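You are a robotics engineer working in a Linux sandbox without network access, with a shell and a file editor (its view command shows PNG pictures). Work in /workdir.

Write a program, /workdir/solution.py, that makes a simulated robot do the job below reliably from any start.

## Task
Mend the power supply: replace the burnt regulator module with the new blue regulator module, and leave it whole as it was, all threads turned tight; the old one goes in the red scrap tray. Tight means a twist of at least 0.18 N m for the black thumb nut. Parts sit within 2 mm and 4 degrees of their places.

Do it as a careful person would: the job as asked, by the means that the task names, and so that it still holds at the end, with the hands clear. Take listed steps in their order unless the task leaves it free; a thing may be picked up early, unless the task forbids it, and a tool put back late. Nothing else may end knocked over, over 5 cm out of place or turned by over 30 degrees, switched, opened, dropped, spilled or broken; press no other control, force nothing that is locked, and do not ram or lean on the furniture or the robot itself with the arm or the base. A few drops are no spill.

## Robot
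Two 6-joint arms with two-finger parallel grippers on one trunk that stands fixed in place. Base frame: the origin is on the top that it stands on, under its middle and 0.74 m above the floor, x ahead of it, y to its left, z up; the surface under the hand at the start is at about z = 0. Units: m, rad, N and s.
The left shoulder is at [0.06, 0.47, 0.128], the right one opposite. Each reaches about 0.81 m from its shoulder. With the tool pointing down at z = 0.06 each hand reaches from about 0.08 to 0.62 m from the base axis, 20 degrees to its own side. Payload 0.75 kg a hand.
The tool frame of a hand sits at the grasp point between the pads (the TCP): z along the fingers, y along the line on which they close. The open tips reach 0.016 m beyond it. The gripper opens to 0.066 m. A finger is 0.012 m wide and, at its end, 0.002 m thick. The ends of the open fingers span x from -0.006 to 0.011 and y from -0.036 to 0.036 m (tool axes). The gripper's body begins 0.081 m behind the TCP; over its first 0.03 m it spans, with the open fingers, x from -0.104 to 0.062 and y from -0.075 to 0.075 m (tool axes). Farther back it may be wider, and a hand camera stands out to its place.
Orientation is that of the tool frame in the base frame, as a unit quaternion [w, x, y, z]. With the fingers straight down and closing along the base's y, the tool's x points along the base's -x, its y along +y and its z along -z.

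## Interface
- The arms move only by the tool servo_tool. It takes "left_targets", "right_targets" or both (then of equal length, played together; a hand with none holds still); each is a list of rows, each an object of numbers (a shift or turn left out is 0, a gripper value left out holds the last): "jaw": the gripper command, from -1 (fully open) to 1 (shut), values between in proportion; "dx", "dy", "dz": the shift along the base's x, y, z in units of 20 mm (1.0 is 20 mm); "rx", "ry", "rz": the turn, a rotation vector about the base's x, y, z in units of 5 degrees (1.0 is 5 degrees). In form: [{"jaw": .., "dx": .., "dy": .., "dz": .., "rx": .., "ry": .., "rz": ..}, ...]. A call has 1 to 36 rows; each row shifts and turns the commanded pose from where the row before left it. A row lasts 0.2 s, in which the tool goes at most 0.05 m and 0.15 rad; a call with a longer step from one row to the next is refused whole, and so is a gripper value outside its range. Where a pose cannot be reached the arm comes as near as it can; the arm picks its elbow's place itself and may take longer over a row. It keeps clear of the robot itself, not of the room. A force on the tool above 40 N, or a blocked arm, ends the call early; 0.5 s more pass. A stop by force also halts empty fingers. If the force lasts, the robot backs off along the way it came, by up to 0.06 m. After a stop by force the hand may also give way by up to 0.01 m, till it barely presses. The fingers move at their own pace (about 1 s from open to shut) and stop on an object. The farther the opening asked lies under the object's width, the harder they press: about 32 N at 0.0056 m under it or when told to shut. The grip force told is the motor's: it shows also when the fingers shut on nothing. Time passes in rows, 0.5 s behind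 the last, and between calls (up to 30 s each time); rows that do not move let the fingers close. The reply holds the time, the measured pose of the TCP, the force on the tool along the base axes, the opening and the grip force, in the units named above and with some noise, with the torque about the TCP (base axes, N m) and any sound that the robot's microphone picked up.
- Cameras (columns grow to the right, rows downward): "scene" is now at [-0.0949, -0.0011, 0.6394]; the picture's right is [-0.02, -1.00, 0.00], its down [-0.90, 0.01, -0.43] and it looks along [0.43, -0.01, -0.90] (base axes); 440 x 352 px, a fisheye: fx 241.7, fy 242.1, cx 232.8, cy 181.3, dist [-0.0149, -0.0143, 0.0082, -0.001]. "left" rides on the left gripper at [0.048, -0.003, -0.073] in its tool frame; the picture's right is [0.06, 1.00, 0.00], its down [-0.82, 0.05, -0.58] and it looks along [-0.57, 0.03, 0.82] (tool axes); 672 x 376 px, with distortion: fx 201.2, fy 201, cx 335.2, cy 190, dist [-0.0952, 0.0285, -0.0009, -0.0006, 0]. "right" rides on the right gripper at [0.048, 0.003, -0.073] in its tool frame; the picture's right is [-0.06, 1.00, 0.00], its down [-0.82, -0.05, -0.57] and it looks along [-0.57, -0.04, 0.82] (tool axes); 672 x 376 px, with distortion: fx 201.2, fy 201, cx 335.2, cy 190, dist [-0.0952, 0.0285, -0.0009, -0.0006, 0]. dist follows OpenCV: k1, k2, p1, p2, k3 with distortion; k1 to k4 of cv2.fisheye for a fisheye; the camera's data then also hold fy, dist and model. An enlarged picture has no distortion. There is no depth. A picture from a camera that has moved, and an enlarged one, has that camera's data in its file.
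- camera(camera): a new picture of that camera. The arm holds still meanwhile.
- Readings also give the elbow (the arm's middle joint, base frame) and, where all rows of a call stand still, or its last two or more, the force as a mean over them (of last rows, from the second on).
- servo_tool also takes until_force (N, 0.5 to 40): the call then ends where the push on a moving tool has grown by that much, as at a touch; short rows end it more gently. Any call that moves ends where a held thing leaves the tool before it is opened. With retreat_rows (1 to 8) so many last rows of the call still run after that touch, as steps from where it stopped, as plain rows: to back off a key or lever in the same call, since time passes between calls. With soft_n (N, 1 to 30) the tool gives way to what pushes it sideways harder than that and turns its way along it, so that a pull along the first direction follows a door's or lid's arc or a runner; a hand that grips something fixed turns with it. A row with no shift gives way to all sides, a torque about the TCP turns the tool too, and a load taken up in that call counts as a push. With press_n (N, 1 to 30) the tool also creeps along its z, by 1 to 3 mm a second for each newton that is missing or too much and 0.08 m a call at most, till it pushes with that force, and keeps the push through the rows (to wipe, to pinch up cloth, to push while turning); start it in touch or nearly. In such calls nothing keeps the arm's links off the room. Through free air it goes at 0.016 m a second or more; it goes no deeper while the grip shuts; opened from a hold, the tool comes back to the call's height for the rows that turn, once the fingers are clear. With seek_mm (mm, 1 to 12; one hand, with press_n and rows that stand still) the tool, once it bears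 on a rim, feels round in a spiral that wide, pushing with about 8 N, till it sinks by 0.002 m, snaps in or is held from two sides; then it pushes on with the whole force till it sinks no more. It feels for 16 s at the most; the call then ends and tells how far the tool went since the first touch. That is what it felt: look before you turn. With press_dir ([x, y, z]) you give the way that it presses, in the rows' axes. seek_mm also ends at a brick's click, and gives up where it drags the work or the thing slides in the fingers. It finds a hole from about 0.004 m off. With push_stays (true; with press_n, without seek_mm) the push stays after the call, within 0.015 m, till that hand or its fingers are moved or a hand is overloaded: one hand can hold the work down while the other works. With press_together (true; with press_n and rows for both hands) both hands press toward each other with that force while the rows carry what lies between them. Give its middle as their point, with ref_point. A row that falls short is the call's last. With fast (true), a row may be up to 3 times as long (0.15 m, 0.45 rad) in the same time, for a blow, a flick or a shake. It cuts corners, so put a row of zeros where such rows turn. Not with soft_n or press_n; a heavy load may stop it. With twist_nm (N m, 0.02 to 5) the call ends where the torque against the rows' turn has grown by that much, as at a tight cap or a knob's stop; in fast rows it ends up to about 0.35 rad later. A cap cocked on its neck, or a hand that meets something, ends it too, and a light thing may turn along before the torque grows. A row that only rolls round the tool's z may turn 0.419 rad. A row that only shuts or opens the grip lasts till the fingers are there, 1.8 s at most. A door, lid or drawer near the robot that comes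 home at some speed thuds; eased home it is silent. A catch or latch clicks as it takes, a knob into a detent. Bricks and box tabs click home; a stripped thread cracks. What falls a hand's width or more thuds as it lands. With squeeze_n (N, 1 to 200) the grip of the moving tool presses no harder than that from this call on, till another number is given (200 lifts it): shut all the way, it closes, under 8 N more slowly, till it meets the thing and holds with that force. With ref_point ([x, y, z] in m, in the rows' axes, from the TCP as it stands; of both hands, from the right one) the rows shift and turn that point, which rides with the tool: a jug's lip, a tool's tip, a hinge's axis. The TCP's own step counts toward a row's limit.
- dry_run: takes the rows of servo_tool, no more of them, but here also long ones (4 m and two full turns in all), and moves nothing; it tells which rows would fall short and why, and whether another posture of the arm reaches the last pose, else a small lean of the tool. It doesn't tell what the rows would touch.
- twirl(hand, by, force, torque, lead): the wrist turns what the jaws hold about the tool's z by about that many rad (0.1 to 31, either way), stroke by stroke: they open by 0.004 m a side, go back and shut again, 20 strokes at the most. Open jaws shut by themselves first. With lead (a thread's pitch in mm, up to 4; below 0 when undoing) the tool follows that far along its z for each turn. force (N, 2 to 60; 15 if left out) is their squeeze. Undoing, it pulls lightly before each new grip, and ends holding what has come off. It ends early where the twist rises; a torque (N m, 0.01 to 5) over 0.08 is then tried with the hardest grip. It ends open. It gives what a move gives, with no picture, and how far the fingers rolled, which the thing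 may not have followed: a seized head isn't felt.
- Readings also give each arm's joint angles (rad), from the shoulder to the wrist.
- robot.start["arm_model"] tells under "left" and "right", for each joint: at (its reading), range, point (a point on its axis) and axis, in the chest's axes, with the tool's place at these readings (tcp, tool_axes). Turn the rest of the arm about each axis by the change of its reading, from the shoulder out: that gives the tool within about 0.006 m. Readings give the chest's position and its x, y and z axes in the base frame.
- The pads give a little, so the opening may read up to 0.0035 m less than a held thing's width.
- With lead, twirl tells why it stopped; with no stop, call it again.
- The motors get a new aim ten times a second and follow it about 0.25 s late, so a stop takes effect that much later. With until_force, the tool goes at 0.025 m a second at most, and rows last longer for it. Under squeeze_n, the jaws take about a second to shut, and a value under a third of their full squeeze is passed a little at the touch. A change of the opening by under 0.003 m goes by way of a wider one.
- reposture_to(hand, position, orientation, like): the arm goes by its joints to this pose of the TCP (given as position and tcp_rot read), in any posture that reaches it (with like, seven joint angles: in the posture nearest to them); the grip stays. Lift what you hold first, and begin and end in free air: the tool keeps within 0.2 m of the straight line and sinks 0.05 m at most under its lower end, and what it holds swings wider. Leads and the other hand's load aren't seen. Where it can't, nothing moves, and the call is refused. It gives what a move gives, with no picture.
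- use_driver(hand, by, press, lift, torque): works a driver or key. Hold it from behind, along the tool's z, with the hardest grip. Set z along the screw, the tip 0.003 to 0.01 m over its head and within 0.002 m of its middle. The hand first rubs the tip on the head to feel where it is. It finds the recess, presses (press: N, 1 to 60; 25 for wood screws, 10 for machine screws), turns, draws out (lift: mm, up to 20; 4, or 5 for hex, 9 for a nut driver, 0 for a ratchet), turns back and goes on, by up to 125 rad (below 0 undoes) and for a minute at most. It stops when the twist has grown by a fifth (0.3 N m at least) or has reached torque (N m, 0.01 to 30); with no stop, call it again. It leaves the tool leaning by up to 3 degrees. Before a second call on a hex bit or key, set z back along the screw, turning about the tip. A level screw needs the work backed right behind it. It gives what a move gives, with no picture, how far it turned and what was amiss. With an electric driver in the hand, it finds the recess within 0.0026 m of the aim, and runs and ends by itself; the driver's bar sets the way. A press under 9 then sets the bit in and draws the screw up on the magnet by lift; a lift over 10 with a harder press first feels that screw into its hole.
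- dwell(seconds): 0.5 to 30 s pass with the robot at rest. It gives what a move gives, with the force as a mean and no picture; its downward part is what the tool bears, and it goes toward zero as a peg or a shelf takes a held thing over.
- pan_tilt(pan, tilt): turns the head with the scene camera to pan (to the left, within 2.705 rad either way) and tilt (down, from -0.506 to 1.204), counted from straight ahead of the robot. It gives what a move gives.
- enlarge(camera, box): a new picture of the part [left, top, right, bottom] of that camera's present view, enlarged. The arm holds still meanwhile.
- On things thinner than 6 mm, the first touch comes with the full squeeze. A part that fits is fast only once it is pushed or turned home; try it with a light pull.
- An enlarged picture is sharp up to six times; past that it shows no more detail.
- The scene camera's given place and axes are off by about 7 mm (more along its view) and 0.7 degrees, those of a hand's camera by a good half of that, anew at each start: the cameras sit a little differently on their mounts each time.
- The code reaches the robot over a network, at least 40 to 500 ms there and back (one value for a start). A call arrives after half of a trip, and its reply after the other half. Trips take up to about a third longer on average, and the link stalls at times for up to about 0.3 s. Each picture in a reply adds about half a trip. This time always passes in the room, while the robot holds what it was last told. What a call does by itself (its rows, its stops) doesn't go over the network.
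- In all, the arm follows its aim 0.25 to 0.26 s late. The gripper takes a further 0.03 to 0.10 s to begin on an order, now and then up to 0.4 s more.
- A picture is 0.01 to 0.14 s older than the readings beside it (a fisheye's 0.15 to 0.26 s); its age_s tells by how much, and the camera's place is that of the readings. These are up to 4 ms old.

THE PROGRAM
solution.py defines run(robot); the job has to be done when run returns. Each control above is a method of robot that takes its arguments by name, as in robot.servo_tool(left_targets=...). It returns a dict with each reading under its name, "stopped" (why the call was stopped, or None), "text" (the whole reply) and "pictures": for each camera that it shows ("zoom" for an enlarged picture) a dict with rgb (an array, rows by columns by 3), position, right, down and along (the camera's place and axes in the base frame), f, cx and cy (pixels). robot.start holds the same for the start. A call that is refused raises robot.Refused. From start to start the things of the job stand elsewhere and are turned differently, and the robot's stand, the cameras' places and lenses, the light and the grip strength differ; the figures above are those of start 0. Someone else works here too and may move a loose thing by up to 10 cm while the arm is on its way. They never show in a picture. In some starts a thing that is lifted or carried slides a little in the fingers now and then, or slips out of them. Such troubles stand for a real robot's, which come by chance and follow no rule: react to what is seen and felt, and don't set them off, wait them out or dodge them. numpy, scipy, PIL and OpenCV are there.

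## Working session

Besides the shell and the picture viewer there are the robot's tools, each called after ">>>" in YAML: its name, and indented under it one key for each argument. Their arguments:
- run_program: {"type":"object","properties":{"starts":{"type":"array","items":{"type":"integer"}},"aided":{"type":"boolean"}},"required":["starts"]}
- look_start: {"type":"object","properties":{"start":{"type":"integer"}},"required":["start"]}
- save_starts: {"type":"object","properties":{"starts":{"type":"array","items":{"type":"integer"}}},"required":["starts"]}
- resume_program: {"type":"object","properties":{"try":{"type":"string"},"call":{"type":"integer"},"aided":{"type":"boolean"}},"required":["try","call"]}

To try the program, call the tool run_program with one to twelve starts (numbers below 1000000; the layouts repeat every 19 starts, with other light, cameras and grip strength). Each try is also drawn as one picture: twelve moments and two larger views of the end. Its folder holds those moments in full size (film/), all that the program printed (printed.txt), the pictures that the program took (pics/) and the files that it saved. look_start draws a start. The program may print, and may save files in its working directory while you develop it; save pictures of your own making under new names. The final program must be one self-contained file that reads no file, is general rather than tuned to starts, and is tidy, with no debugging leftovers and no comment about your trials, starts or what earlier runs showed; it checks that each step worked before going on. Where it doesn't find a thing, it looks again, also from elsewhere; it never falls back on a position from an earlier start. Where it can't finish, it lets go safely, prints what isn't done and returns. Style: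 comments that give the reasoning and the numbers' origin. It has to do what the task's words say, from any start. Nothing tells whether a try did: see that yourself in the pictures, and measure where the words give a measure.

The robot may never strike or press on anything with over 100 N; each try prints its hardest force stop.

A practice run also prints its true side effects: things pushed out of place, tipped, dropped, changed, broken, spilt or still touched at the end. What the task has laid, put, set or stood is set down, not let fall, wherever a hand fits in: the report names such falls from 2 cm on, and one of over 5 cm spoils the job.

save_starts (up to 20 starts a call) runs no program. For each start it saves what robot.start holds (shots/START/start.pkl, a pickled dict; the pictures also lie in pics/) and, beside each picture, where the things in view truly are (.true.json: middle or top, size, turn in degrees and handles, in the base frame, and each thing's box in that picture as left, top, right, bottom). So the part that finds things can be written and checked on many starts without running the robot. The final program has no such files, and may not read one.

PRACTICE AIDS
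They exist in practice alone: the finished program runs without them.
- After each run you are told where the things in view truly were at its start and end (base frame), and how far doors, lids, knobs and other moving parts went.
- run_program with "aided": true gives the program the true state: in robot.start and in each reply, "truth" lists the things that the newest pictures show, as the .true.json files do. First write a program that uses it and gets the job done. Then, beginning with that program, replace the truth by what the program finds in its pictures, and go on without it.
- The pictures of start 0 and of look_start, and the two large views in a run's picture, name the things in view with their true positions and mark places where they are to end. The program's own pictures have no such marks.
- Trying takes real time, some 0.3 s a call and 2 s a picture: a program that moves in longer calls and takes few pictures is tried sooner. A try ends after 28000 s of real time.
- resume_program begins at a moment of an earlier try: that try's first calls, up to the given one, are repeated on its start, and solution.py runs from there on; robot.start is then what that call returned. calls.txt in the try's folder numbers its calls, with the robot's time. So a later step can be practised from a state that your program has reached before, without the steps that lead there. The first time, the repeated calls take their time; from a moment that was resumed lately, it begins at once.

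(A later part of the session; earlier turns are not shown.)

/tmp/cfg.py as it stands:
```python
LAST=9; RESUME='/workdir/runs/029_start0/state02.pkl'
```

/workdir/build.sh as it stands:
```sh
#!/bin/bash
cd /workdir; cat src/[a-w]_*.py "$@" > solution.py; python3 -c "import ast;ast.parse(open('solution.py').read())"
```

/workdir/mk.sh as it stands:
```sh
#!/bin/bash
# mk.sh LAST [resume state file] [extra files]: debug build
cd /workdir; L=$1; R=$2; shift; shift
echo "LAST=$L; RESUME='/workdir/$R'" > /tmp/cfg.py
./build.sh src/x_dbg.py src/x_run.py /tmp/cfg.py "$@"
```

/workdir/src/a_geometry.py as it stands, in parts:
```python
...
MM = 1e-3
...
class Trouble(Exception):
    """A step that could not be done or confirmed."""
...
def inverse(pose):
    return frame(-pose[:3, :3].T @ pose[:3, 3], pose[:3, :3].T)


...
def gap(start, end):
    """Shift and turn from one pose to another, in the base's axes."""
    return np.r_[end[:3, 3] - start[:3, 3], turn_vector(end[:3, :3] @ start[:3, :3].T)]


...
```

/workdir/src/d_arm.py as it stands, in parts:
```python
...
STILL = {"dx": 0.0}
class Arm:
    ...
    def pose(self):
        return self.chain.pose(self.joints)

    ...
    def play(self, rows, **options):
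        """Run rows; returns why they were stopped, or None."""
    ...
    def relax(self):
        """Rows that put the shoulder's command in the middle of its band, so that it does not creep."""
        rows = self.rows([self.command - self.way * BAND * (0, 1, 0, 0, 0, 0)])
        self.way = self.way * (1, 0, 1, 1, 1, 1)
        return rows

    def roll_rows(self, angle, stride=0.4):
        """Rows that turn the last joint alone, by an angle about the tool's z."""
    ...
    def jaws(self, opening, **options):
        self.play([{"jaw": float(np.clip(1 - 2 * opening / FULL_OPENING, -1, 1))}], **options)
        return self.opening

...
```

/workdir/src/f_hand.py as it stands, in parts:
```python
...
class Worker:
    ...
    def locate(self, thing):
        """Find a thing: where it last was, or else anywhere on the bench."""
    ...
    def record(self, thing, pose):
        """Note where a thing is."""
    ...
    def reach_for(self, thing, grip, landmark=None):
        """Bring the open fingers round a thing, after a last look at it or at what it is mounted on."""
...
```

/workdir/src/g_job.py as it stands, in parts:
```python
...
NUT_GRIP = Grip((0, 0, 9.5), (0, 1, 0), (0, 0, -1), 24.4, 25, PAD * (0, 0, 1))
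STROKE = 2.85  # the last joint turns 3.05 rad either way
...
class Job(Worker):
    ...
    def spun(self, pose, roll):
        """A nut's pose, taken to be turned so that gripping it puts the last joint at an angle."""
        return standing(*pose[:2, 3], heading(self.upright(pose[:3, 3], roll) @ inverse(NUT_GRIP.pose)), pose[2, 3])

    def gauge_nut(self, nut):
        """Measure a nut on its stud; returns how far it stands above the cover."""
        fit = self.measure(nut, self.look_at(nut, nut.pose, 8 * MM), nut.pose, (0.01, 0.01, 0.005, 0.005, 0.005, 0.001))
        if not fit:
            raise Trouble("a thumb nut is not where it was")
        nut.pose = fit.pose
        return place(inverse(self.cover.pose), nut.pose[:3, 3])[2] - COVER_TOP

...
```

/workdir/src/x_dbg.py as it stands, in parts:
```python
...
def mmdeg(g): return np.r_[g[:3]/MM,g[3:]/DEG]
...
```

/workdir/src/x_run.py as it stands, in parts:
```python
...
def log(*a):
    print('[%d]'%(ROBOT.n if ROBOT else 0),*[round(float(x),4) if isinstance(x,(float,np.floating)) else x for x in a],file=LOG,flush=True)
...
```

```bash
cd /workdir && ./L 030 93 | grep -v 'travel' | head -120
```

```text
[110] ===== 2 turn the new module 0 cpu 0.4153
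[113] fit the new module 301 0.8 0.84 [ 0.11 0.7 0.01 -0. -0.01 -0.3 ]
[113] fit the new module 302 0.8 0.84 [ 0.26 0.31 0.02 -0. -0.02 -1.28]
[113] truth the new module [398.78 219.68 10.23] off [ 3.78 10.68 0.23] yaw -114.0
[113] move 36 0.046 [-0.28 -0.65 -0.71] [-0.44 -0.41 -0.8 ] [0.16 0.15 0.02]
[117] fit the new module 227 0.68 0.84 [ 0.45 1.58 -0.11 0.06 0.01 0.56]
[117] truth the new module [399.32 221.47 10.11] off [ 4.32 12.47 0.11] yaw -114.0
[122] at [ 1.42 0.8 0.2 0.12 -0.23 0.36]
[124] grasp the new module 0.045 32.0
[129] fit the new module 214 0.85 0.84 [-0.72 -1.3 -2.79 -0.58 -0.52 -0.32]
[129] in hand the new module [-2.04 -0.16 2.8 0.79 -0.16 0.85]
[129] truth the new module [138.41 157.8 42.22] off [ 4.41 5.8 -0.78] yaw 43.0
[133] down [ 0.54 -0.73 0.11 0.18 -0.02 -0.07] [1.9 3.3 7.4]
[133] truth the new module [140. 160. 18.19] off [4. 6. 0.19] yaw 50.0
[139] fit the new module 147 0.82 0.86 [ 1.19 -0.63 0.05 0.04 0. 0.76]
[139] truth the new module [141.01 159.11 18.25] off [5.01 5.11 0.25] yaw 43.0
[139] ===== 3 undo the first nut 232.7 cpu 2.2403
[142] fit cover (312, 312, [ 0.43, -0.12, 0.09, 0. , -0.08, -0.49]))
[142] truth the cover [300.33 72.64 52.49] off [ 8.33 7.64 -0.51] yaw -42.0
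[142] truth the cover [300.33 72.64 52.49] off [ 8.33 7.64 -0.51] yaw -42.0
[147] fit cover (188, 188, [-0.52, 0.89, -0.84, -0.06, 0.1 , -0.08]))
[147] truth the cover [299.9 73.58 51.65] off [ 7.9 8.58 -1.35] yaw -42.0
[149] at [-0.01 -0.35 -0.38 -0.12 -0.02 -0.29]
[151] fit a thumb nut 98 0.7 0.82 [-0.39 0.1 -0.06 -0.01 -0.01 -0. ]
[151] nut 0 -0.0651 [-0.12 0.33 -0.55 -0.39 0.13 -0.22]
[153] grasp a thumb nut 0.024 25.5
[154] stroke 0 [0.6 1. 0.18] [-0.13 -0.11 -0.04]
[158] fit a thumb nut 108 0.77 0.81 [-0.08 0.19 0.73 -0.01 -0.01 0. ]
[158] nut 1 0.6602 [ 0.34 1.15 -1.08 -0.25 0.3 0.21]
[161] grasp a thumb nut 0.0237 24.9
[162] stroke 1 [ 0.94 -0.94 2.8 ] [ 0.2 0.13 -0.04]
[166] fit a thumb nut 88 0.63 0.84 [-1.05 0.4 -0.31 0.01 -0. 0. ]
[166] nut 2 0.3471 [ 1. -0.54 2.06 -0.35 -0.11 0.17]
[169] grasp a thumb nut 0.0227 24.0
[170] stroke 2 [-0.05 6.53 -2.07] [-0.03 0.16 -0.01]
[174] fit a thumb nut 91 0.68 0.83 [-0.48 3.98 1.5 0. -0. 0. ]
[174] nut 3 1.8525 [-1.07 -1.29 -2.03 0.56 0.17 0.01]
[177] grasp a thumb nut 0.0232 24.7
[178] stroke 3 [ 1.56 4.99 -3.59] [-0.19 -0.11 0. ]
[182] fit a thumb nut 102 0.73 0.84 [ 1.28 2.71 1.33 0. 0. -0. ]
[182] nut 4 3.1962 [-1.59 -1.96 -4.63 -0.2 0.11 0.13]
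[185] grasp a thumb nut 0.0236 24.8
[186] stroke 4 [ 1.64 -0.83 -2.13] [ 0.14 0.28 -0.04]
[190] fit a thumb nut 116 0.79 0.84 [0.09 0.32 0.96 0. 0.01 0. ]
[190] nut 5 4.155 [ 1.25 -0.41 -1.87 -0.26 -0.12 0.23]
[193] grasp a thumb nut 0.0243 25.3
[194] stroke 5 [ 1.16 0.45 -1.67] [-0.05 0.01 0.02]
[198] fit a thumb nut 106 0.74 0.83 [ 0.64 0.42 1.35 -0.01 -0.01 -0. ]
[198] nut 6 5.5083 [ 0.66 1.27 -2.61 -0. 0.14 0.39]
[201] grasp a thumb nut 0.0237 25.2
[202] stroke 6 [ 0.35 1.43 -1.58] [-0.01 -0.04 -0.02]
[206] fit a thumb nut 96 0.68 0.84 [ 0.26 0.35 0.91 0.01 -0.01 -0. ]
[206] nut 7 6.4158 [-1.57 -0.3 -0.46 0.01 0.07 -0.23]
[209] grasp a thumb nut 0.0231 24.8
[210] stroke 7 [0.61 0.47 0.81] [-0.03 0.06 0.01]
[214] fit a thumb nut 100 0.72 0.84 [ 0.16 0.84 -0.43 -0.01 -0.01 0. ]
[214] nut 8 5.991 [-0.03 -0.09 2.67 -0.08 -0.01 -0.05]
[217] grasp a thumb nut 0.0233 23.3
[218] stroke 8 [ 0.39 2.08 -2.67] [-0.09 -0.13 0. ]
[221] fit a thumb nut 65 0.64 0.81 [-1.25 3.21 -3.21 4.35 1.52 0.28]
[221] in hand a thumb nut [-0.02 0.24 0.79 -0.42 -4.06 0.27]
[221] truth a thumb nut [344.58 48.03 106.89] off [ 7.58 12.03 -5.11] yaw -5.0
[223] fit cover (150, 162, [-0.86, 7.07, 0.73, -0.25, -0.17, 3.39]))
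[223] Traceback (most recent call last):
 File "solution.py", line 1770, in run
 try: PERFORM(job,step)
 ~~~~~~~^^^^^^^^^^
 File "solution.py", line 1774, in <lambda>
 PERFORM=lambda job,step: step()
 ~~~~^^
 File "solution.py", line 1686, in <lambda>
 ("undo the first nut", lambda: self.undo_nut(self.nuts[0])),
 ~~~~~~~~~~~~~^^^^^^^^^^^^^^
 File "solution.py", line 1612, in undo_nut
 self.confirm(self.cover)
 ~~~~~~~~~~~~^^^^^^^^^^^^
 File "solution.py", line 1212, in confirm
 raise Trouble(f"{thing.name} is not where it was")
<run_path>.Trouble: the cover is not where it was
```

```bash
cd /workdir && cat > src/x_e20.py <<'E'
def undo_nut(self, nut):
    arm = self.arm
    self.locate(self.cover)
    nut.mount = inverse(self.cover.pose) @ self.spun(nut.pose, STROKE)
    self.record(self.cover, self.cover.pose)
    self.reach_for(nut, NUT_GRIP, self.cover)
    goal=nut.pose@NUT_GRIP.pose; q0=arm.joints
    def L(t): log(t,mmdeg(gap(goal,arm.pose))[:3],'dq',(arm.joints-q0)[:5]*1e3,'c-q',(arm.command-arm.reading)*1e3,arm.force)
    L('start')
    for k in range(2):
        arm.play(arm.roll_rows(-2*STROKE)); L('free -'); arm.play([STILL]*3); L('wait')
        arm.play(arm.roll_rows(2*STROKE)); L('free +'); arm.play([STILL]*3); L('wait')
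    for stroke in range(4):
        arm.play(arm.relax()); arm.jaws(0,squeeze_n=25); L('shut')
        arm.play(arm.roll_rows(-2 * STROKE)); L('undo')
        arm.jaws(NUT_GRIP.opening - 4 * MM); L('open')
        arm.play(arm.roll_rows(2 * STROKE)); L('back')
        log(self.gauge_nut(nut)/MM,(nut.pose@NUT_GRIP.pose-goal)[:3,3]/MM); L('looked')
    raise Trouble('end')
Job.undo_nut=undo_nut
E
./mk.sh 9 runs/030_start0/state03.pkl src/x_e20.py
```

```text
(no output)
```

>>> resume_program:
  try: "030_start0"
  call: 139
  aided: true

```text
start 0: the program ran to its end; ended at 327 s after 49 calls; force stops 0; side effects: none; picture: runs/031_start0/film.png
truly, at the start (base frame, m): power supply chassis middle [0.314, 0.06, 0.042], turned -56.0 degrees; power supply cover middle [0.314, 0.06, 0.053], turned -56.0 degrees; blue regulator module middle [0.395, 0.209, 0.01], turned -114.0 degrees; black thumb nut middle [0.282, 0.109, 0.079], turned -56.0 degrees; black thumb nut middle [0.346, 0.012, 0.079], turned -56.0 degrees; red scrap tray top [0.43, 0.325, 0.004], turned -47.0 degrees; serial card middle [0.298, -0.127, 0.044], turned -90.0 degrees; video card middle [0.266, -0.127, 0.044], turned -90.0 degrees; processor card middle [0.33, -0.127, 0.044], turned -90.0 degrees; memory card middle [0.234, -0.127, 0.044], turned -90.0 degrees; sound card middle [0.362, -0.127, 0.044], turned -90.0 degrees; program card middle [0.394, -0.127, 0.044], turned -90.0 degrees; pink card holder middle [0.315, -0.127, 0.018], turned -90.0 degrees; spacer sleeve middle [0.452, -0.077, 0.046], turned 90.0 degrees; red scrap tray middle [0.43, 0.325, 0.014], turned 133.0 degrees; spacer sleeve middle [0.452, -0.123, 0.046], turned 90.0 degrees
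truly, at the end (base frame, m): power supply chassis middle [0.293, 0.066, 0.042], turned -41.0 degrees; power supply cover middle [0.293, 0.066, 0.053], turned -41.0 degrees; blue regulator module middle [0.135, 0.153, 0.018], turned 43.0 degrees; black thumb nut middle [0.249, 0.104, 0.079], turned -41.0 degrees; black thumb nut middle [0.336, 0.027, 0.083], turned 177.0 degrees; red scrap tray top [0.43, 0.325, 0.004], turned -47.0 degrees; processor card middle [0.33, -0.127, 0.044], turned -90.0 degrees; sound card middle [0.362, -0.127, 0.044], turned -90.0 degrees; spacer sleeve middle [0.452, -0.077, 0.046], turned 90.0 degrees; serial card middle [0.298, -0.127, 0.044], turned -90.0 degrees; program card middle [0.394, -0.127, 0.044], turned -90.0 degrees; video card middle [0.266, -0.127, 0.044], turned -90.0 degrees; pink card holder middle [0.315, -0.127, 0.018], turned -90.0 degrees; memory card middle [0.234, -0.127, 0.044], turned -90.0 degrees; spacer sleeve middle [0.452, -0.123, 0.046], turned 90.0 degrees; pink peg holder middle [0.452, -0.127, 0.013], turned -90.0 degrees
FAILED 3 undo the first nut 188 Trouble('end')
```

```bash
cd /workdir && ./L 031 147 | grep -v 'travel\|fit a' | head -42
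```

```text
[147] fit cover (191, 191, [-0.43, 0.66, -0.84, -0.12, 0.16, -0.05]))
[147] truth the cover [299.72 73.55 51.4 ] off [ 7.72 8.55 -1.6 ] yaw -42.0
[152] at [ 1.2 -0.14 0.3 0.12 0.09 0.09]
[152] start [ 1.2 -0.14 0.3 ] dq [0. 0. 0. 0. 0.] c-q [ -0.91 -3.22 4.66 6.3 -12.84 -1.47] [-0.1 -1.5 2.5]
[153] free - [-0.91 -1.37 -2.14] dq [ 3.24 -0.91 9.88 4.14 -11.3 ] c-q [-4.15 -2.3 -5.22 2.15 -1.54 8.51] [-2.9 2.9 -1. ]
[154] wait [-0.82 -1.26 -2.25] dq [ 2.73 0.4 7.94 4.75 -8.96] c-q [-3.64 -3.62 -3.27 1.54 -3.88 3.4 ] [-2.7 3.7 0.5]
[155] free + [ 1.44 1.92 -2.13] dq [-3.96 -1.16 10.28 3.64 -4.52] c-q [ 3.05 -2.05 -5.62 2.65 -8.32 -11.68] [-3.2 3.8 -0.2]
[156] wait [ 1.34 1.83 -2.24] dq [-4.16 0.51 7.74 4.84 -1.8 ] c-q [ 3.25 -3.73 -3.08 1.46 -11.04 -5.11] [-2.5 4.4 0.9]
[157] free - [ 2.04 -1.22 -2.16] dq [ -1.65 0.41 7.61 4.14 -16.22] c-q [ 0.74 -3.63 -2.95 2.15 3.38 16.35] [ 3.3 -5.5 6.5]
[158] wait [ 1.95 -1.23 -2.23] dq [ -0.75 0.57 7.58 2.17 -16.02] c-q [-0.16 -3.78 -2.91 4.13 3.18 7.92] [ 2.4 -3.4 5.1]
[159] free + [ 1.75 1.71 -2.19] dq [-3.15 -0.21 8.81 0.78 -4.64] c-q [ 2.24 -3.01 -4.15 5.52 -8.2 -17.4 ] [-3.3 4.4 -0.1]
[160] wait [ 1.75 1.61 -2.2 ] dq [-3.06 0.38 7.78 0.83 -3.89] c-q [ 2.15 -3.6 -3.11 5.47 -8.94 -8.64] [-3.1 5.9 0.8]
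[162] shut [-0.12 0.06 -2.22] dq [ 0.97 0.44 7.75 2.45 -5.18] c-q [ -1.88 -18.66 -3.09 3.84 -7.66 -6.04] [-0.1 -0.9 -0.1]
[163] undo [ 0.25 0.49 -1.47] dq [-1.6 -3.87 12.81 6.8 -9.75] c-q [ 0.69 -14.35 -8.14 -0.51 -3.09 12.11] [0.1 0.7 1.2]
[164] open [ 0.35 0.68 -1.45] dq [-1.21 -4.12 13.15 4.78 -9.62] c-q [ 0.3 -14.1 -8.49 1.52 -3.22 0.19] [ 1.8 -2.7 0.7]
[165] back [ 0.74 1.4 -2.44] dq [ -2.44 -3.26 14.98 4.06 -10.19] c-q [ 1.53 -14.96 -10.32 2.24 -2.65 -17.28] [ 0.1 -0.1 0.1]
[167] -0.5723 [-1.13 0.36 -0.57]
[167] looked [ 0.21 1.9 -2.2 ] dq [ -2.4 -8.4 23.22 4.82 -15.91] c-q [ 1.49 -9.81 -18.55 1.47 3.07 -5.7 ] [-1.4 2.2 -0.7]
[169] shut [-0.63 0.56 -2.02] dq [ 1.1 -4.78 16.25 2.92 -11.25] c-q [ -2.01 -13.43 -11.59 3.38 -1.59 -5.76] [ 1.1 -1.5 0.3]
[170] undo [ 1.14 2.72 -1.13] dq [-4.45 -5.46 14.43 4.29 -4.59] c-q [ 3.55 -12.76 -9.77 2.01 -8.25 11.57] [-1.8 4.7 0.8]
[171] open [ 1.43 1.51 -1.25] dq [-3.83 -4.49 13.13 4.79 -9.03] c-q [ 2.92 -13.72 -8.46 1.5 -3.8 2.78] [ 2.1 -2.7 2.2]
[172] back [ 1.16 1.29 -0.42] dq [-2.52 -4.46 10.29 2.82 -5.75] c-q [ 1.62 -13.75 -5.63 3.48 -7.09 -13.32] [ 3.3 -3.6 0.7]
[174] 0.4808 [-0.54 2.19 0.48]
[174] looked [ 0.67 1.68 -0.59] dq [ -3.1 -9.2 19.14 5.33 -12.86] c-q [ 2.19 -9.02 -14.48 0.97 0.02 -4.83] [ 2.2 -4.6 1.2]
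[176] shut [ 0.95 1.38 -0.91] dq [-1.88 -5.99 14.6 1.72 -9.86] c-q [ 0.97 -12.23 -9.94 4.57 -2.98 -5.01] [ 3.6 -3.5 4.1]
[177] undo [ 1.15 1.51 -0.15] dq [-3.63 -4.29 9.09 5.48 -3.3 ] c-q [ 2.73 -13.93 -4.43 0.82 -9.54 3.53] [ 2.2 -2.4 4.9]
[178] open [ 1.34 1.39 -0.14] dq [-3.29 -6.69 13.22 4.06 -8.97] c-q [ 2.38 -11.53 -8.56 2.23 -3.87 -0.75] [ 0.7 -1.3 0.2]
[179] back [ 1.05 0.99 -0.25] dq [-2.66 -4.76 10.22 4.44 -6.56] c-q [ 1.75 -13.46 -5.55 1.85 -6.28 -12.92] [-0.6 2.7 -0.9]
[181] 1.774 [-0.5 2.03 1.77]
[181] looked [ 0.35 1.45 -0.16] dq [ -2.62 -11.02 20.9 6.07 -14.79] c-q [ 1.71 -7.2 -16.24 0.22 1.95 -7. ] [-1.1 2.4 -1.1]
[183] shut [ 1.55 0.98 -0.22] dq [ -2.56 -5.94 12.19 2.12 -10.18] c-q [ 1.65 -12.28 -7.52 4.17 -2.66 -2.45] [ 3.9 -4. 3.7]
[184] undo [ 1.76 -0.03 0.38] dq [ -1.7 -5.61 9.61 2.13 -11.82] c-q [ 0.79 -12.61 -4.95 4.16 -1.02 8.57] [ 3.2 -3.1 3.5]
[185] open [ 1.55 -0.02 0.34] dq [ -2.32 -5.44 9.43 4.61 -11. ] c-q [ 1.41 -12.78 -4.76 1.69 -1.84 -3.26] [-1. 0.1 -0.2]
[186] back [0.78 1.17 0.4 ] dq [-1.15 -4.67 7.88 1.12 -2.19] c-q [ 0.24 -13.55 -3.21 5.18 -10.65 -19.62] [ 2. -1.4 1. ]
[188] 1.326 [-1.33 2.58 1.33]
[188] looked [0.14 1.7 0.2 ] dq [ -1.81 -11.36 20.25 4.13 -12.29] c-q [ 0.9 -6.86 -15.59 2.17 -0.55 -11.06] [1.1 0.2 0.9]
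[188] Traceback (most recent call last):
 File "solution.py", line 1770, in run
 try: PERFORM(job,step)
 ~~~~~~~^^^^^^^^^^
 File "solution.py", line 1774, in <lambda>
 PERFORM=lambda job,step: step()
```

```bash
cd /workdir && ./F 030 151 206 221 223
```

```text
(no output)
```

View /workdir/v/m.png

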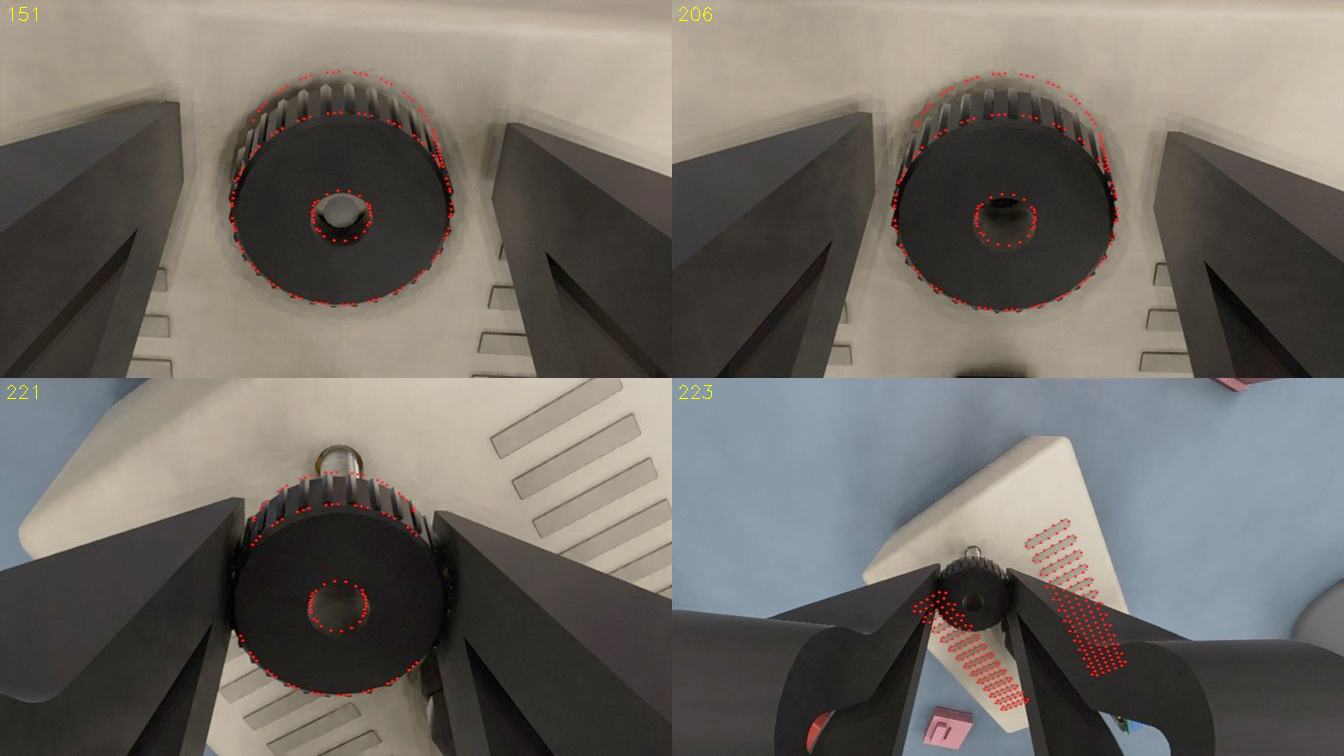

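```bash
cd /workdir && ls && wc -l src/* && cat mk.sh build.sh L F R.py
```

```text
F
L
R.py
build.sh
data
dev.py
layouts.py
mk.sh
mont.py
pics
plot.py
runs
shots
solution.py
src
start0
t1.py
t10.py
t11.py
t12.py
t13.py
t14.py
t15.py
t16.py
t17.py
t18.py
t19.py
t2.py
t20.py
t21.py
t22.py
t23.py
t24.py
t25.py
t26.py
t27.py
t3.py
t4.py
t5.py
t6.py
t7.py
t8.py
t9.py
v
   126 src/a_geometry.py
   272 src/b_vision.py
   147 src/c_parts.py
   274 src/d_arm.py
    19 src/e1.py
    23 src/e2.py
    11 src/e3.py
   101 src/e_bench.py
   387 src/f_hand.py
   384 src/g_job.py
    81 src/x_base.py
    52 src/x_cal.py
    29 src/x_dbg.py
    23 src/x_e10.py
    18 src/x_e11.py
     9 src/x_e12.py
    17 src/x_e13.py
    20 src/x_e20.py
    39 src/x_e4.py
    18 src/x_e5.py
    29 src/x_e6.py
    23 src/x_e7.py
    36 src/x_e8.py
    53 src/x_e9.py
    75 src/x_fit.py
    54 src/x_run.py
    14 src/x_view.py
  2334 total
#!/bin/bash
# mk.sh LAST [resume state file] [extra files]: debug build
cd /workdir; L=$1; R=$2; shift; shift
echo "LAST=$L; RESUME='/workdir/$R'" > /tmp/cfg.py
./build.sh src/x_dbg.py src/x_run.py /tmp/cfg.py "$@"
#!/bin/bash
cd /workdir; cat src/[a-w]_*.py "$@" > solution.py; python3 -c "import ast;ast.parse(open('solution.py').read())"
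#!/bin/bash
# L run [from-call]: show a run's log
cat /workdir/runs/$1*/log.txt | awk -v n=${2:-0} '{ if (match($0,/^\[[0-9]+\]/)) c=substr($0,2,RLENGTH-2)+0; if (c>=n) print }' | sed 's/array(//g; s/  */ /g' | cut -c1-190
#!/bin/bash
# F run name...: montage of overlays
cd /workdir; R=$1; shift
python3 - "$R" "$@" <<'P'
import sys,glob,cv2,numpy as np
from PIL import Image
d=glob.glob('runs/'+sys.argv[1]+'*')[0]; ims=[]
for a in sys.argv[2:]:
    n,_,k=a.partition('_'); im=np.array(Image.open(d+'/f%04d_%s.jpg'%(int(n),k or 0))); im=(255*(im/255.)**.7).astype(np.uint8); cv2.putText(im,a,(5,20),0,.6,(255,255,0),1); ims.append(im)
cols=min(2 if len(ims)<5 else 3,len(ims)); h,w=378,672; W=np.zeros((h*((len(ims)+cols-1)//cols),w*cols,3),np.uint8)
for j,i in enumerate(ims): i=i[:h,:w]; W[j//cols*h:j//cols*h+i.shape[0],j%cols*w:j%cols*w+i.shape[1]]=i
Image.fromarray(W).save('v/m.png')
P
class Ed:
    def __init__(s,f): s.p='/workdir/src/'+f+'.py'; s.s=open(s.p).read()
    def __call__(s,a,b):
        assert a and s.s.count(a)==1,(s.s.count(a),a)
        s.s=s.s.replace(a,b); open(s.p,'w').write(s.s)
    def span(s,a,b,new):
        "replace from a up to (not including) b"
        assert s.s.count(a)==1,(s.s.count(a),a); i=s.s.index(a); j=s.s.index(b,i+1) if b else len(s.s)
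        s.s=s.s[:i]+new+s.s[j:]; open(s.p,'w').write(s.s)
```

```bash
cd /workdir && cat src/a_geometry.py src/b_vision.py
```

```text
import itertools

import cv2
import numpy as np
from scipy.optimize import least_squares
from scipy.spatial.transform import Rotation

MM = 1e-3
DEG = np.pi / 180


class Trouble(Exception):
    """A step that could not be done or confirmed."""


# ---------------------------------------------------------------- geometry

def turn(vector):
    return cv2.Rodrigues(np.asarray(vector, float))[0]


def turn_vector(frame):
    return Rotation.from_matrix(frame[:3, :3]).as_rotvec()


def frame(position=(0, 0, 0), axes=np.eye(3)):
    result = np.eye(4)
    result[:3, :3], result[:3, 3] = axes, position
    return result


def shift(x=0.0, y=0.0, z=0.0):
    return frame((x, y, z))


def spin(x=0.0, y=0.0, z=0.0):
    return frame(axes=turn((x, y, z)))


def nudge(six):
    return frame(six[:3], turn(six[3:]))


def inverse(pose):
    return frame(-pose[:3, :3].T @ pose[:3, 3], pose[:3, :3].T)


def place(pose, points):
    return np.asarray(points, float) @ pose[:3, :3].T + pose[:3, 3]


def gap(start, end):
    """Shift and turn from one pose to another, in the base's axes."""
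    return np.r_[end[:3, 3] - start[:3, 3], turn_vector(end[:3, :3] @ start[:3, :3].T)]


def between(start, end, part):
    step = gap(start, end) * part
    return frame(start[:3, 3] + step[:3], turn(step[3:]) @ start[:3, :3])


def heading(pose):
    return np.arctan2(pose[1, 0], pose[0, 0])


def standing(x, y, yaw, z=0.0):
    return shift(x, y, z) @ spin(z=yaw)


def square(columns):
    """The rotation nearest to three axes that were rounded."""
    u, _, v = np.linalg.svd(np.array(columns, float).T)
    return u @ v


def unit(vector):
    return vector / (np.linalg.norm(vector, axis=-1, keepdims=True) + 1e-12)


def norm(vector):
    return np.linalg.norm(vector, axis=-1)


DOWN = spin(y=np.pi)  # fingers straight down, closing along y


class Chain:
    """The six moving joints of an arm, from robot.start["arm_model"]."""

    MOVING = [0, 1, 3, 4, 5, 6]

    def __init__(self, model, chest):
        self.at = np.array(model["at"])[self.MOVING]
        self.low, self.high = np.array(model["range"])[self.MOVING].T
        self.points = place(chest, np.array(model["point"])[self.MOVING])
        self.axes = unit(np.array(model["axis"])[self.MOVING] @ chest[:3, :3].T)
        self.tool = chest @ frame(model["tcp"], square(model["tool_axes"]))

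    def links(self, joints):
        """The tool's pose and every joint's point and axis."""
        axes, offset, points, ways = np.eye(3), np.zeros(3), [], []
        for point, axis, angle in zip(self.points, self.axes, joints - self.at):
            points.append(axes @ point + offset)
            ways.append(axes @ axis)
            axes = axes @ turn(axis * angle)
            offset = points[-1] - axes @ point
        return frame(offset, axes) @ self.tool, np.array(points), np.array(ways)

    def pose(self, joints):
        return self.links(joints)[0]

    def jacobian(self, joints):
        pose, points, ways = self.links(joints)
        return pose, np.vstack([np.cross(ways, pose[:3, 3] - points).T, ways.T])

    def solve(self, goal, joints):
        """Joint angles for a pose, by Newton steps from a posture; None if there are none."""
        for _ in range(30):
            pose, jacobian = self.jacobian(joints)
            error = gap(pose, goal)
            if np.abs(error).max() < 1e-6:
                return joints
            step = np.linalg.solve(jacobian.T @ jacobian + 1e-7 * np.eye(6), jacobian.T @ error)
            joints = joints + step * min(1.0, 0.5 / np.abs(step).max())
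        return None


# ---------------------------------------------------------------- pictures

def camera_pose(picture):
    return frame(picture["position"], square([picture[k] for k in ("right", "down", "along")]))


def tone(rgb):
    """Log colours: a step in them does not depend on how bright the light is."""
    return np.log(np.asarray(rgb, np.float32) + 12)


def tint(rgb):
    """Log colours as brightness, blueness and greenness."""
    return tone(rgb) @ np.array([[1 / 3, -1, -0.5], [1 / 3, 0, 1], [1 / 3, 1, -0.5]], np.float32)


class View:
    """An enlarged (so undistorted) picture and the pose of its camera."""

    def __init__(self, picture, pose, tool=None, joints=None, opening=None):
        self.rgb, self.f = picture["rgb"], picture["f"]
        self.centre = np.array([picture["cx"], picture["cy"]])
        self.pose, self.tool, self.joints, self.opening = pose, tool, joints, opening
        self.eye = pose[:3, 3]

    def project(self, points):
        local = (np.asarray(points) - self.eye) @ self.pose[:3, :3]
        return self.f * local[..., :2] / np.maximum(local[..., 2:], 1e-3) + self.centre

    def shows(self, pixels):
        return ((pixels > 3) & (pixels < np.array(self.rgb.shape[1::-1]) - 4)).all(-1)

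    def rays(self, pixels):
        return unit(np.insert((pixels - self.centre) / self.f, 2, 1, -1) @ self.pose[:3, :3].T)

    def beside_mat(self):
        """The picture's tints less the mat's, whatever the light and the camera; NaN on the fingers."""
        image, hidden = tint(cv2.GaussianBlur(self.rgb, (0, 0), 0.7)), finger_mask(self)
        bluish = (image[..., 1] > 0.13) & (image[..., 1] < 0.5) & (image[..., 0] > 3.8) & ~hidden
        image -= np.median(image[bluish], 0) if bluish.mean() > 0.02 else tint(TABLE)
        image[hidden] = np.nan
        return image

    def flatten(self, plane, half, cell, image=None):
        """The picture as it lies on the x-y plane of a frame: columns along x, rows along y."""
        x, y = np.meshgrid(*(np.arange(-round(h / cell), round(h / cell) + 1) * cell for h in half))
        pixels = self.project(place(plane, np.dstack([x, y, 0 * x]))).astype(np.float32)
        image = self.rgb if image is None else image
        blur = 0.4 * cell * self.f / norm(plane[:3, 3] - self.eye)
        if blur > 0.5:
            image = cv2.GaussianBlur(image, (0, 0), blur)
        return cv2.remap(image, pixels[..., 0], pixels[..., 1], cv2.INTER_LINEAR)


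# A model of a thing's edges is an array with a row for each sample: its point, the edge's
# direction, the direction to the inner side, and the step in log colour towards that side
# (zeros: any step).
DARKER, LIGHTER, ANY = (-1, -1, -1), (1, 1, 1), (0, 0, 0)


def edge(start, end, inward, step=ANY, spacing=2 * MM):
    start, end = np.array(start, float), np.array(end, float)
    length = norm(end - start)
    count = max(1, round(length / spacing))
    trim = min(0.6 * MM / length, 0.2)  # corners are blurred
    parts = trim + (1 - 2 * trim) * (np.arange(count) + 0.5) / count
    rest = np.tile([*unit(end - start), *inward, *step], (count, 1))
    return np.c_[start + parts[:, None] * (end - start), rest]


def outline(corners, step=ANY, spacing=2 * MM):
    corners = np.array(corners, float)
    middle = corners.mean(0)
    return np.vstack([edge(a, b, unit(middle - (a + b) / 2), step, spacing)
                      for a, b in zip(corners, np.roll(corners, -1, 0))])


def rectangle(x0, x1, y0, y1, z):
    return np.array([[x0, y0, z], [x1, y0, z], [x1, y1, z], [x0, y1, z]])


def ring(centre, radius, step=ANY, count=24):
    angles = np.arange(count) * 2 * np.pi / count
    out = np.c_[np.cos(angles), np.sin(angles), 0 * angles]
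    return np.c_[centre + radius * out, np.cross([0, 0, 1], out), -out, np.tile(step, (count, 1))]


def moved(pose, edges):
    axes = pose[:3, :3].T
    return np.c_[place(pose, edges[:, :3]), edges[:, 3:6] @ axes, edges[:, 6:9] @ axes, edges[:, 9:]]


TABLE = (92, 112, 128)  # the mat's colour; the other colours are given as they look beside it


def prism(polygon, low, high, colour, axis=2):
    """A convex part: a polygon drawn out along an axis (all in mm)."""
    return [np.insert(np.array(polygon, float), axis, level, 1) * MM for level in (low, high)] + [colour]


def box(x0, x1, y0, y1, z0, z1, colour):
    return prism([(x0, y0), (x1, y0), (x1, y1), (x0, y1)], z0, z1, colour)


def rod(a, b, radius, low, high, colour, sides=16, axis=2):
    angles = np.arange(sides) * 2 * np.pi / sides
    return prism(np.c_[a + radius * np.sin(angles), b + radius * np.cos(angles)], low, high, colour, axis)


class Solid:
    """A thing's shape and colours, as convex parts that rays can be cast at."""

    def __init__(self, *parts, spacing=2.3 * MM):
        planes, colours, samples, self.firsts = [], [], [], []
        for bottom, top, colour in parts:
            middle = (bottom.mean(0) + top.mean(0)) / 2
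            sides = list(zip(bottom, np.roll(bottom, -1, 0), top, np.roll(top, -1, 0)))
            self.firsts.append(len(planes))
            for a, b, c, *_ in [bottom, top] + sides:
                normal = unit(np.cross(b - a, c - a) * 1e6)
                normal *= np.sign(normal @ (a - middle))
                planes.append([*normal, normal @ a])
                colours.append(colour)
            for a, b, c, d in sides:
                samples += [edge(*ends, (0, 0, 0), spacing=spacing)[:, :6] for ends in ((a, b), (c, d), (a, c))
                            if norm(ends[0] - ends[1]) > 0.5 * MM]
        self.parts, self.planes, self.colours = parts, np.array(planes, np.float32), np.array(colours, float)
        self.owners = np.searchsorted(self.firsts, np.arange(len(planes)), "right") - 1
        self.samples = np.vstack(samples)
        self.corners = np.vstack([np.vstack(part[:2]) for part in parts])
        self.middle = (self.corners.min(0) + self.corners.max(0)) / 2

    def cast(self, pose, eye, rays):
        """How far each ray (base frame) goes till it hits, and the colour there, lit from above."""
        normals = self.planes[:, :3]
        slope = (rays @ pose[:3, :3]).astype(np.float32) @ normals.T + np.float32(1e-12)
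        reach = (self.planes[:, 3] - normals @ place(inverse(pose), eye).astype(np.float32)) / slope
        entering = np.where(slope < 0, reach, -np.inf)
        near = np.maximum.reduceat(entering, self.firsts, 1)
        far = np.minimum.reduceat(np.where(slope > 0, reach, np.inf), self.firsts, 1)
        depths = np.where((near < far) & (near > 0), near, np.inf)
        depth = depths.min(1)
        face = ((entering == depth[:, None]) & (self.owners == depths.argmin(1)[:, None])).argmax(1)
        light = 0.55 + 0.45 * np.maximum(normals[face] @ pose[2, :3], -0.5)
        return depth, np.where(np.isfinite(depth)[:, None], self.colours[face] * light[:, None], TABLE)

    def edges(self, view, pose, others=()):
        """The edges that show as a step of colour; others are (solid, pose) pairs near by."""
        points, along = place(pose, self.samples[:, :3]), self.samples[:, 3:] @ pose[:3, :3].T
        keep = np.flatnonzero(view.shows(view.project(points)) & ~behind_fingers(view, points))
        sight = points[keep] - view.eye
        distance, across = norm(sight), unit(np.cross(sight, along[keep]))
        step = across * np.maximum(0.2 * MM, 1.5 * distance / view.f)[:, None]
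        rays = unit(np.r_[sight + step, sight - step])
        depth, colour = draw_on(view.eye, rays, [(self, pose), *others])
        change = np.subtract(*np.split(tone(colour), 2))
        shown = np.abs(np.minimum(*np.split(depth, 2)) - distance) < MM + 4 * norm(step)
        shown &= (norm(change) > 0.3) & (norm(np.cross(unit(sight), along[keep])) > 0.3)
        return np.c_[self.samples[keep], across @ pose[:3, :3], change][shown]


def draw_on(eye, rays, solids):
    """The depth and colour that rays meet among some (solid, pose) pairs."""
    depths, colours = map(np.array, zip(*(solid.cast(pose, eye, rays) for solid, pose in solids)))
    return depths.min(0), colours[depths.argmin(0), np.arange(len(rays))]


def find_steps(view, image, edges, reach):
    """Colour steps across each sample (given in the base frame), within reach pixels of it."""
    pixels = view.project(edges[:, :3])
    along = unit(view.project(edges[:, :3] + 1e-4 * edges[:, 3:6]) - pixels)
    across = np.c_[-along[:, 1], along[:, 0]]
    inward = view.project(edges[:, :3] + 1e-4 * edges[:, 6:9]) - pixels
    across *= np.where((inward * across).sum(1) < 0, -1, 1)[:, None]
    stride = max(1.0, reach / 10)
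    count = int(np.ceil(reach / stride)) + 2
    offsets = np.arange(-count, count + 1) * stride
    profile = 0
    for side in (-1.5, 0, 1.5):
        grid = pixels[:, None] + offsets[:, None] * across[:, None] + side * stride * along[:, None]
        grid = grid.astype(np.float32)
        profile += cv2.remap(image, grid[..., 0], grid[..., 1], cv2.INTER_LINEAR,
                             borderMode=cv2.BORDER_REPLICATE) / 3
    slope = profile[:, 2:] - profile[:, :-2]
    wanted = edges[:, 9:]
    score = np.where(wanted.any(1)[:, None], np.einsum("nkc,nc->nk", slope, unit(wanted)), norm(slope))
    before, at, after = score[:, :-2], score[:, 1:-1], score[:, 2:]
    peak = (at >= before) & (at > after) & (at > 0.04) & view.shows(pixels)[:, None]
    where = offsets[2:-2] + stride * 0.5 * (before - after) / np.minimum(before - 2 * at + after, -1e-6)
    return pixels, across, np.where(peak, where, 0), np.where(peak, np.minimum(at / 0.25, 1), 0)


class Fit:
    """A thing's pose, found by drawing its model's edges onto the colour steps in pictures.

    model(view, pose) gives the edges that should show. The search narrows through the given
    reaches (m); leeway (m and rad, along the given axes) ties the pose softly to the guess.
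    """

    def __init__(self, views, guess, model, reaches, leeway=(0.02,) * 3 + (0.2,) * 3, axes=np.eye(3)):
        turned = np.kron(np.eye(2), axes.T @ guess[:3, :3])
        pose, tie = guess, turned.T @ np.diag(1 / np.square(leeway)) @ turned
        for reach in reaches:
            found = []
            for view in views:
                edges = model(view, pose)
                if len(edges):
                    span = max(2.5, reach * view.f / norm(place(pose, edges[:, :3].mean(0)) - view.eye))
                    image = cv2.GaussianBlur(tone(view.rgb), (0, 0), max(0.7, span / 10))
                    found.append((view, edges, span, *find_steps(view, image, moved(pose, edges), span)))
            for narrowing in (1.5, 2.5, 4, 5):
                self.stiffness, pull = np.zeros((6, 6)), np.zeros(6)
                self.matched = self.expected = 0
                for view, edges, span, pixels, across, where, strength in found:
                    width = max(0.6, span / narrowing)
                    local = (place(pose, edges[:, :3]) - view.eye) @ view.pose[:3, :3]
                    now = view.f * local[:, :2] / local[:, 2:] + view.centre
                    misses = where - ((now - pixels) * across).sum(1)[:, None]
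                    weights = strength / (1 + (misses / width) ** 2) ** 2
                    best = np.arange(len(edges)), weights.argmax(1)
                    miss, weight = misses[best], weights[best]
                    slope = view.f / local[:, 2:] * np.c_[across, -(across * local[:, :2]).sum(1) / local[:, 2]]
                    slope = slope @ view.pose[:3, :3].T @ pose[:3, :3]
                    slope = np.c_[slope, np.cross(edges[:, :3], slope)] / width
                    self.stiffness += slope.T @ (slope * weight[:, None])
                    pull += slope.T @ (weight * miss) / width
                    self.matched += int(((np.abs(miss) < 0.7 * span) & (strength[best] > 0.2)).sum())
                    self.expected += int(view.shows(pixels).sum())
                # Neighbouring samples err alike, so together they count as ten at the most.
                back, hold = inverse(pose) @ guess, tie * max(1, self.matched / 10)
                pull += hold @ np.r_[back[:3, 3], turn_vector(back)]
                pose = pose @ nudge(np.linalg.solve(self.stiffness + hold, pull))
        self.pose, self.views = pose, views
        self.share = self.matched / max(self.expected, 1)


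def finger_edges(opening):
    """The outline of both fingertips in the tool frame, as measured in the hand's pictures."""
    edges = []
    for side in (-1, 1):
        near, far, far_back, outer, outer_back = (
            (x * MM, side * (opening / 2 + y * MM), z * MM) for x, y, z in
            ((8.4, 0, 16.4), (-1.4, -0.13, 16.1), (-8.9, 1.96, -5), (8.3, 1.5, 16.85), (12.7, 11.15, -5)))
        edges += [edge(near, far, (0, side, 0), DARKER, 0.8 * MM),
                  edge(far, far_back, (0, side, 0), DARKER, 1.5 * MM),
                  edge(near, outer, (0, 0, -1), DARKER, 0.5 * MM),
                  edge(outer, outer_back, (0, 0, -1), DARKER, 1.5 * MM)]
    return np.vstack(edges)


def finger_corners(opening, side):
    """Corners of a hull round one finger (mm), from its tip back to the gripper's body."""
    corners = [(x, y, 17) for x in (-2, 9) for y in (-0.3, 2)]
    corners += [(x, y, z) for z, xs, ys in ((-5, (-9.5, 13.5), (1, 12)), (-45, (-22, 22), (4, 32)))
                for x in xs for y in ys]
    return (np.array(corners) * MM + (0, opening / 2, 0)) * (1, side, 1)


def finger_mask(view):
    """The pixels that a finger hides, or nearly hides, from a hand's camera."""
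    mask = np.zeros(view.rgb.shape[:2], np.uint8)
    for side in (-1, 1) if view.tool is not None else ():
        corners = view.project(place(view.tool, finger_corners(view.opening, side)))
        cv2.fillConvexPoly(mask, cv2.convexHull(np.clip(corners, -9000, 9000).astype(np.int32)), 1)
    return cv2.dilate(mask, np.ones((9, 9), np.uint8)) > 0


def behind_fingers(view, points):
    mask = finger_mask(view)
    column, row = np.clip(view.project(points), 0, np.array(mask.shape[::-1]) - 1).astype(int).T
    return mask[row, column]
```

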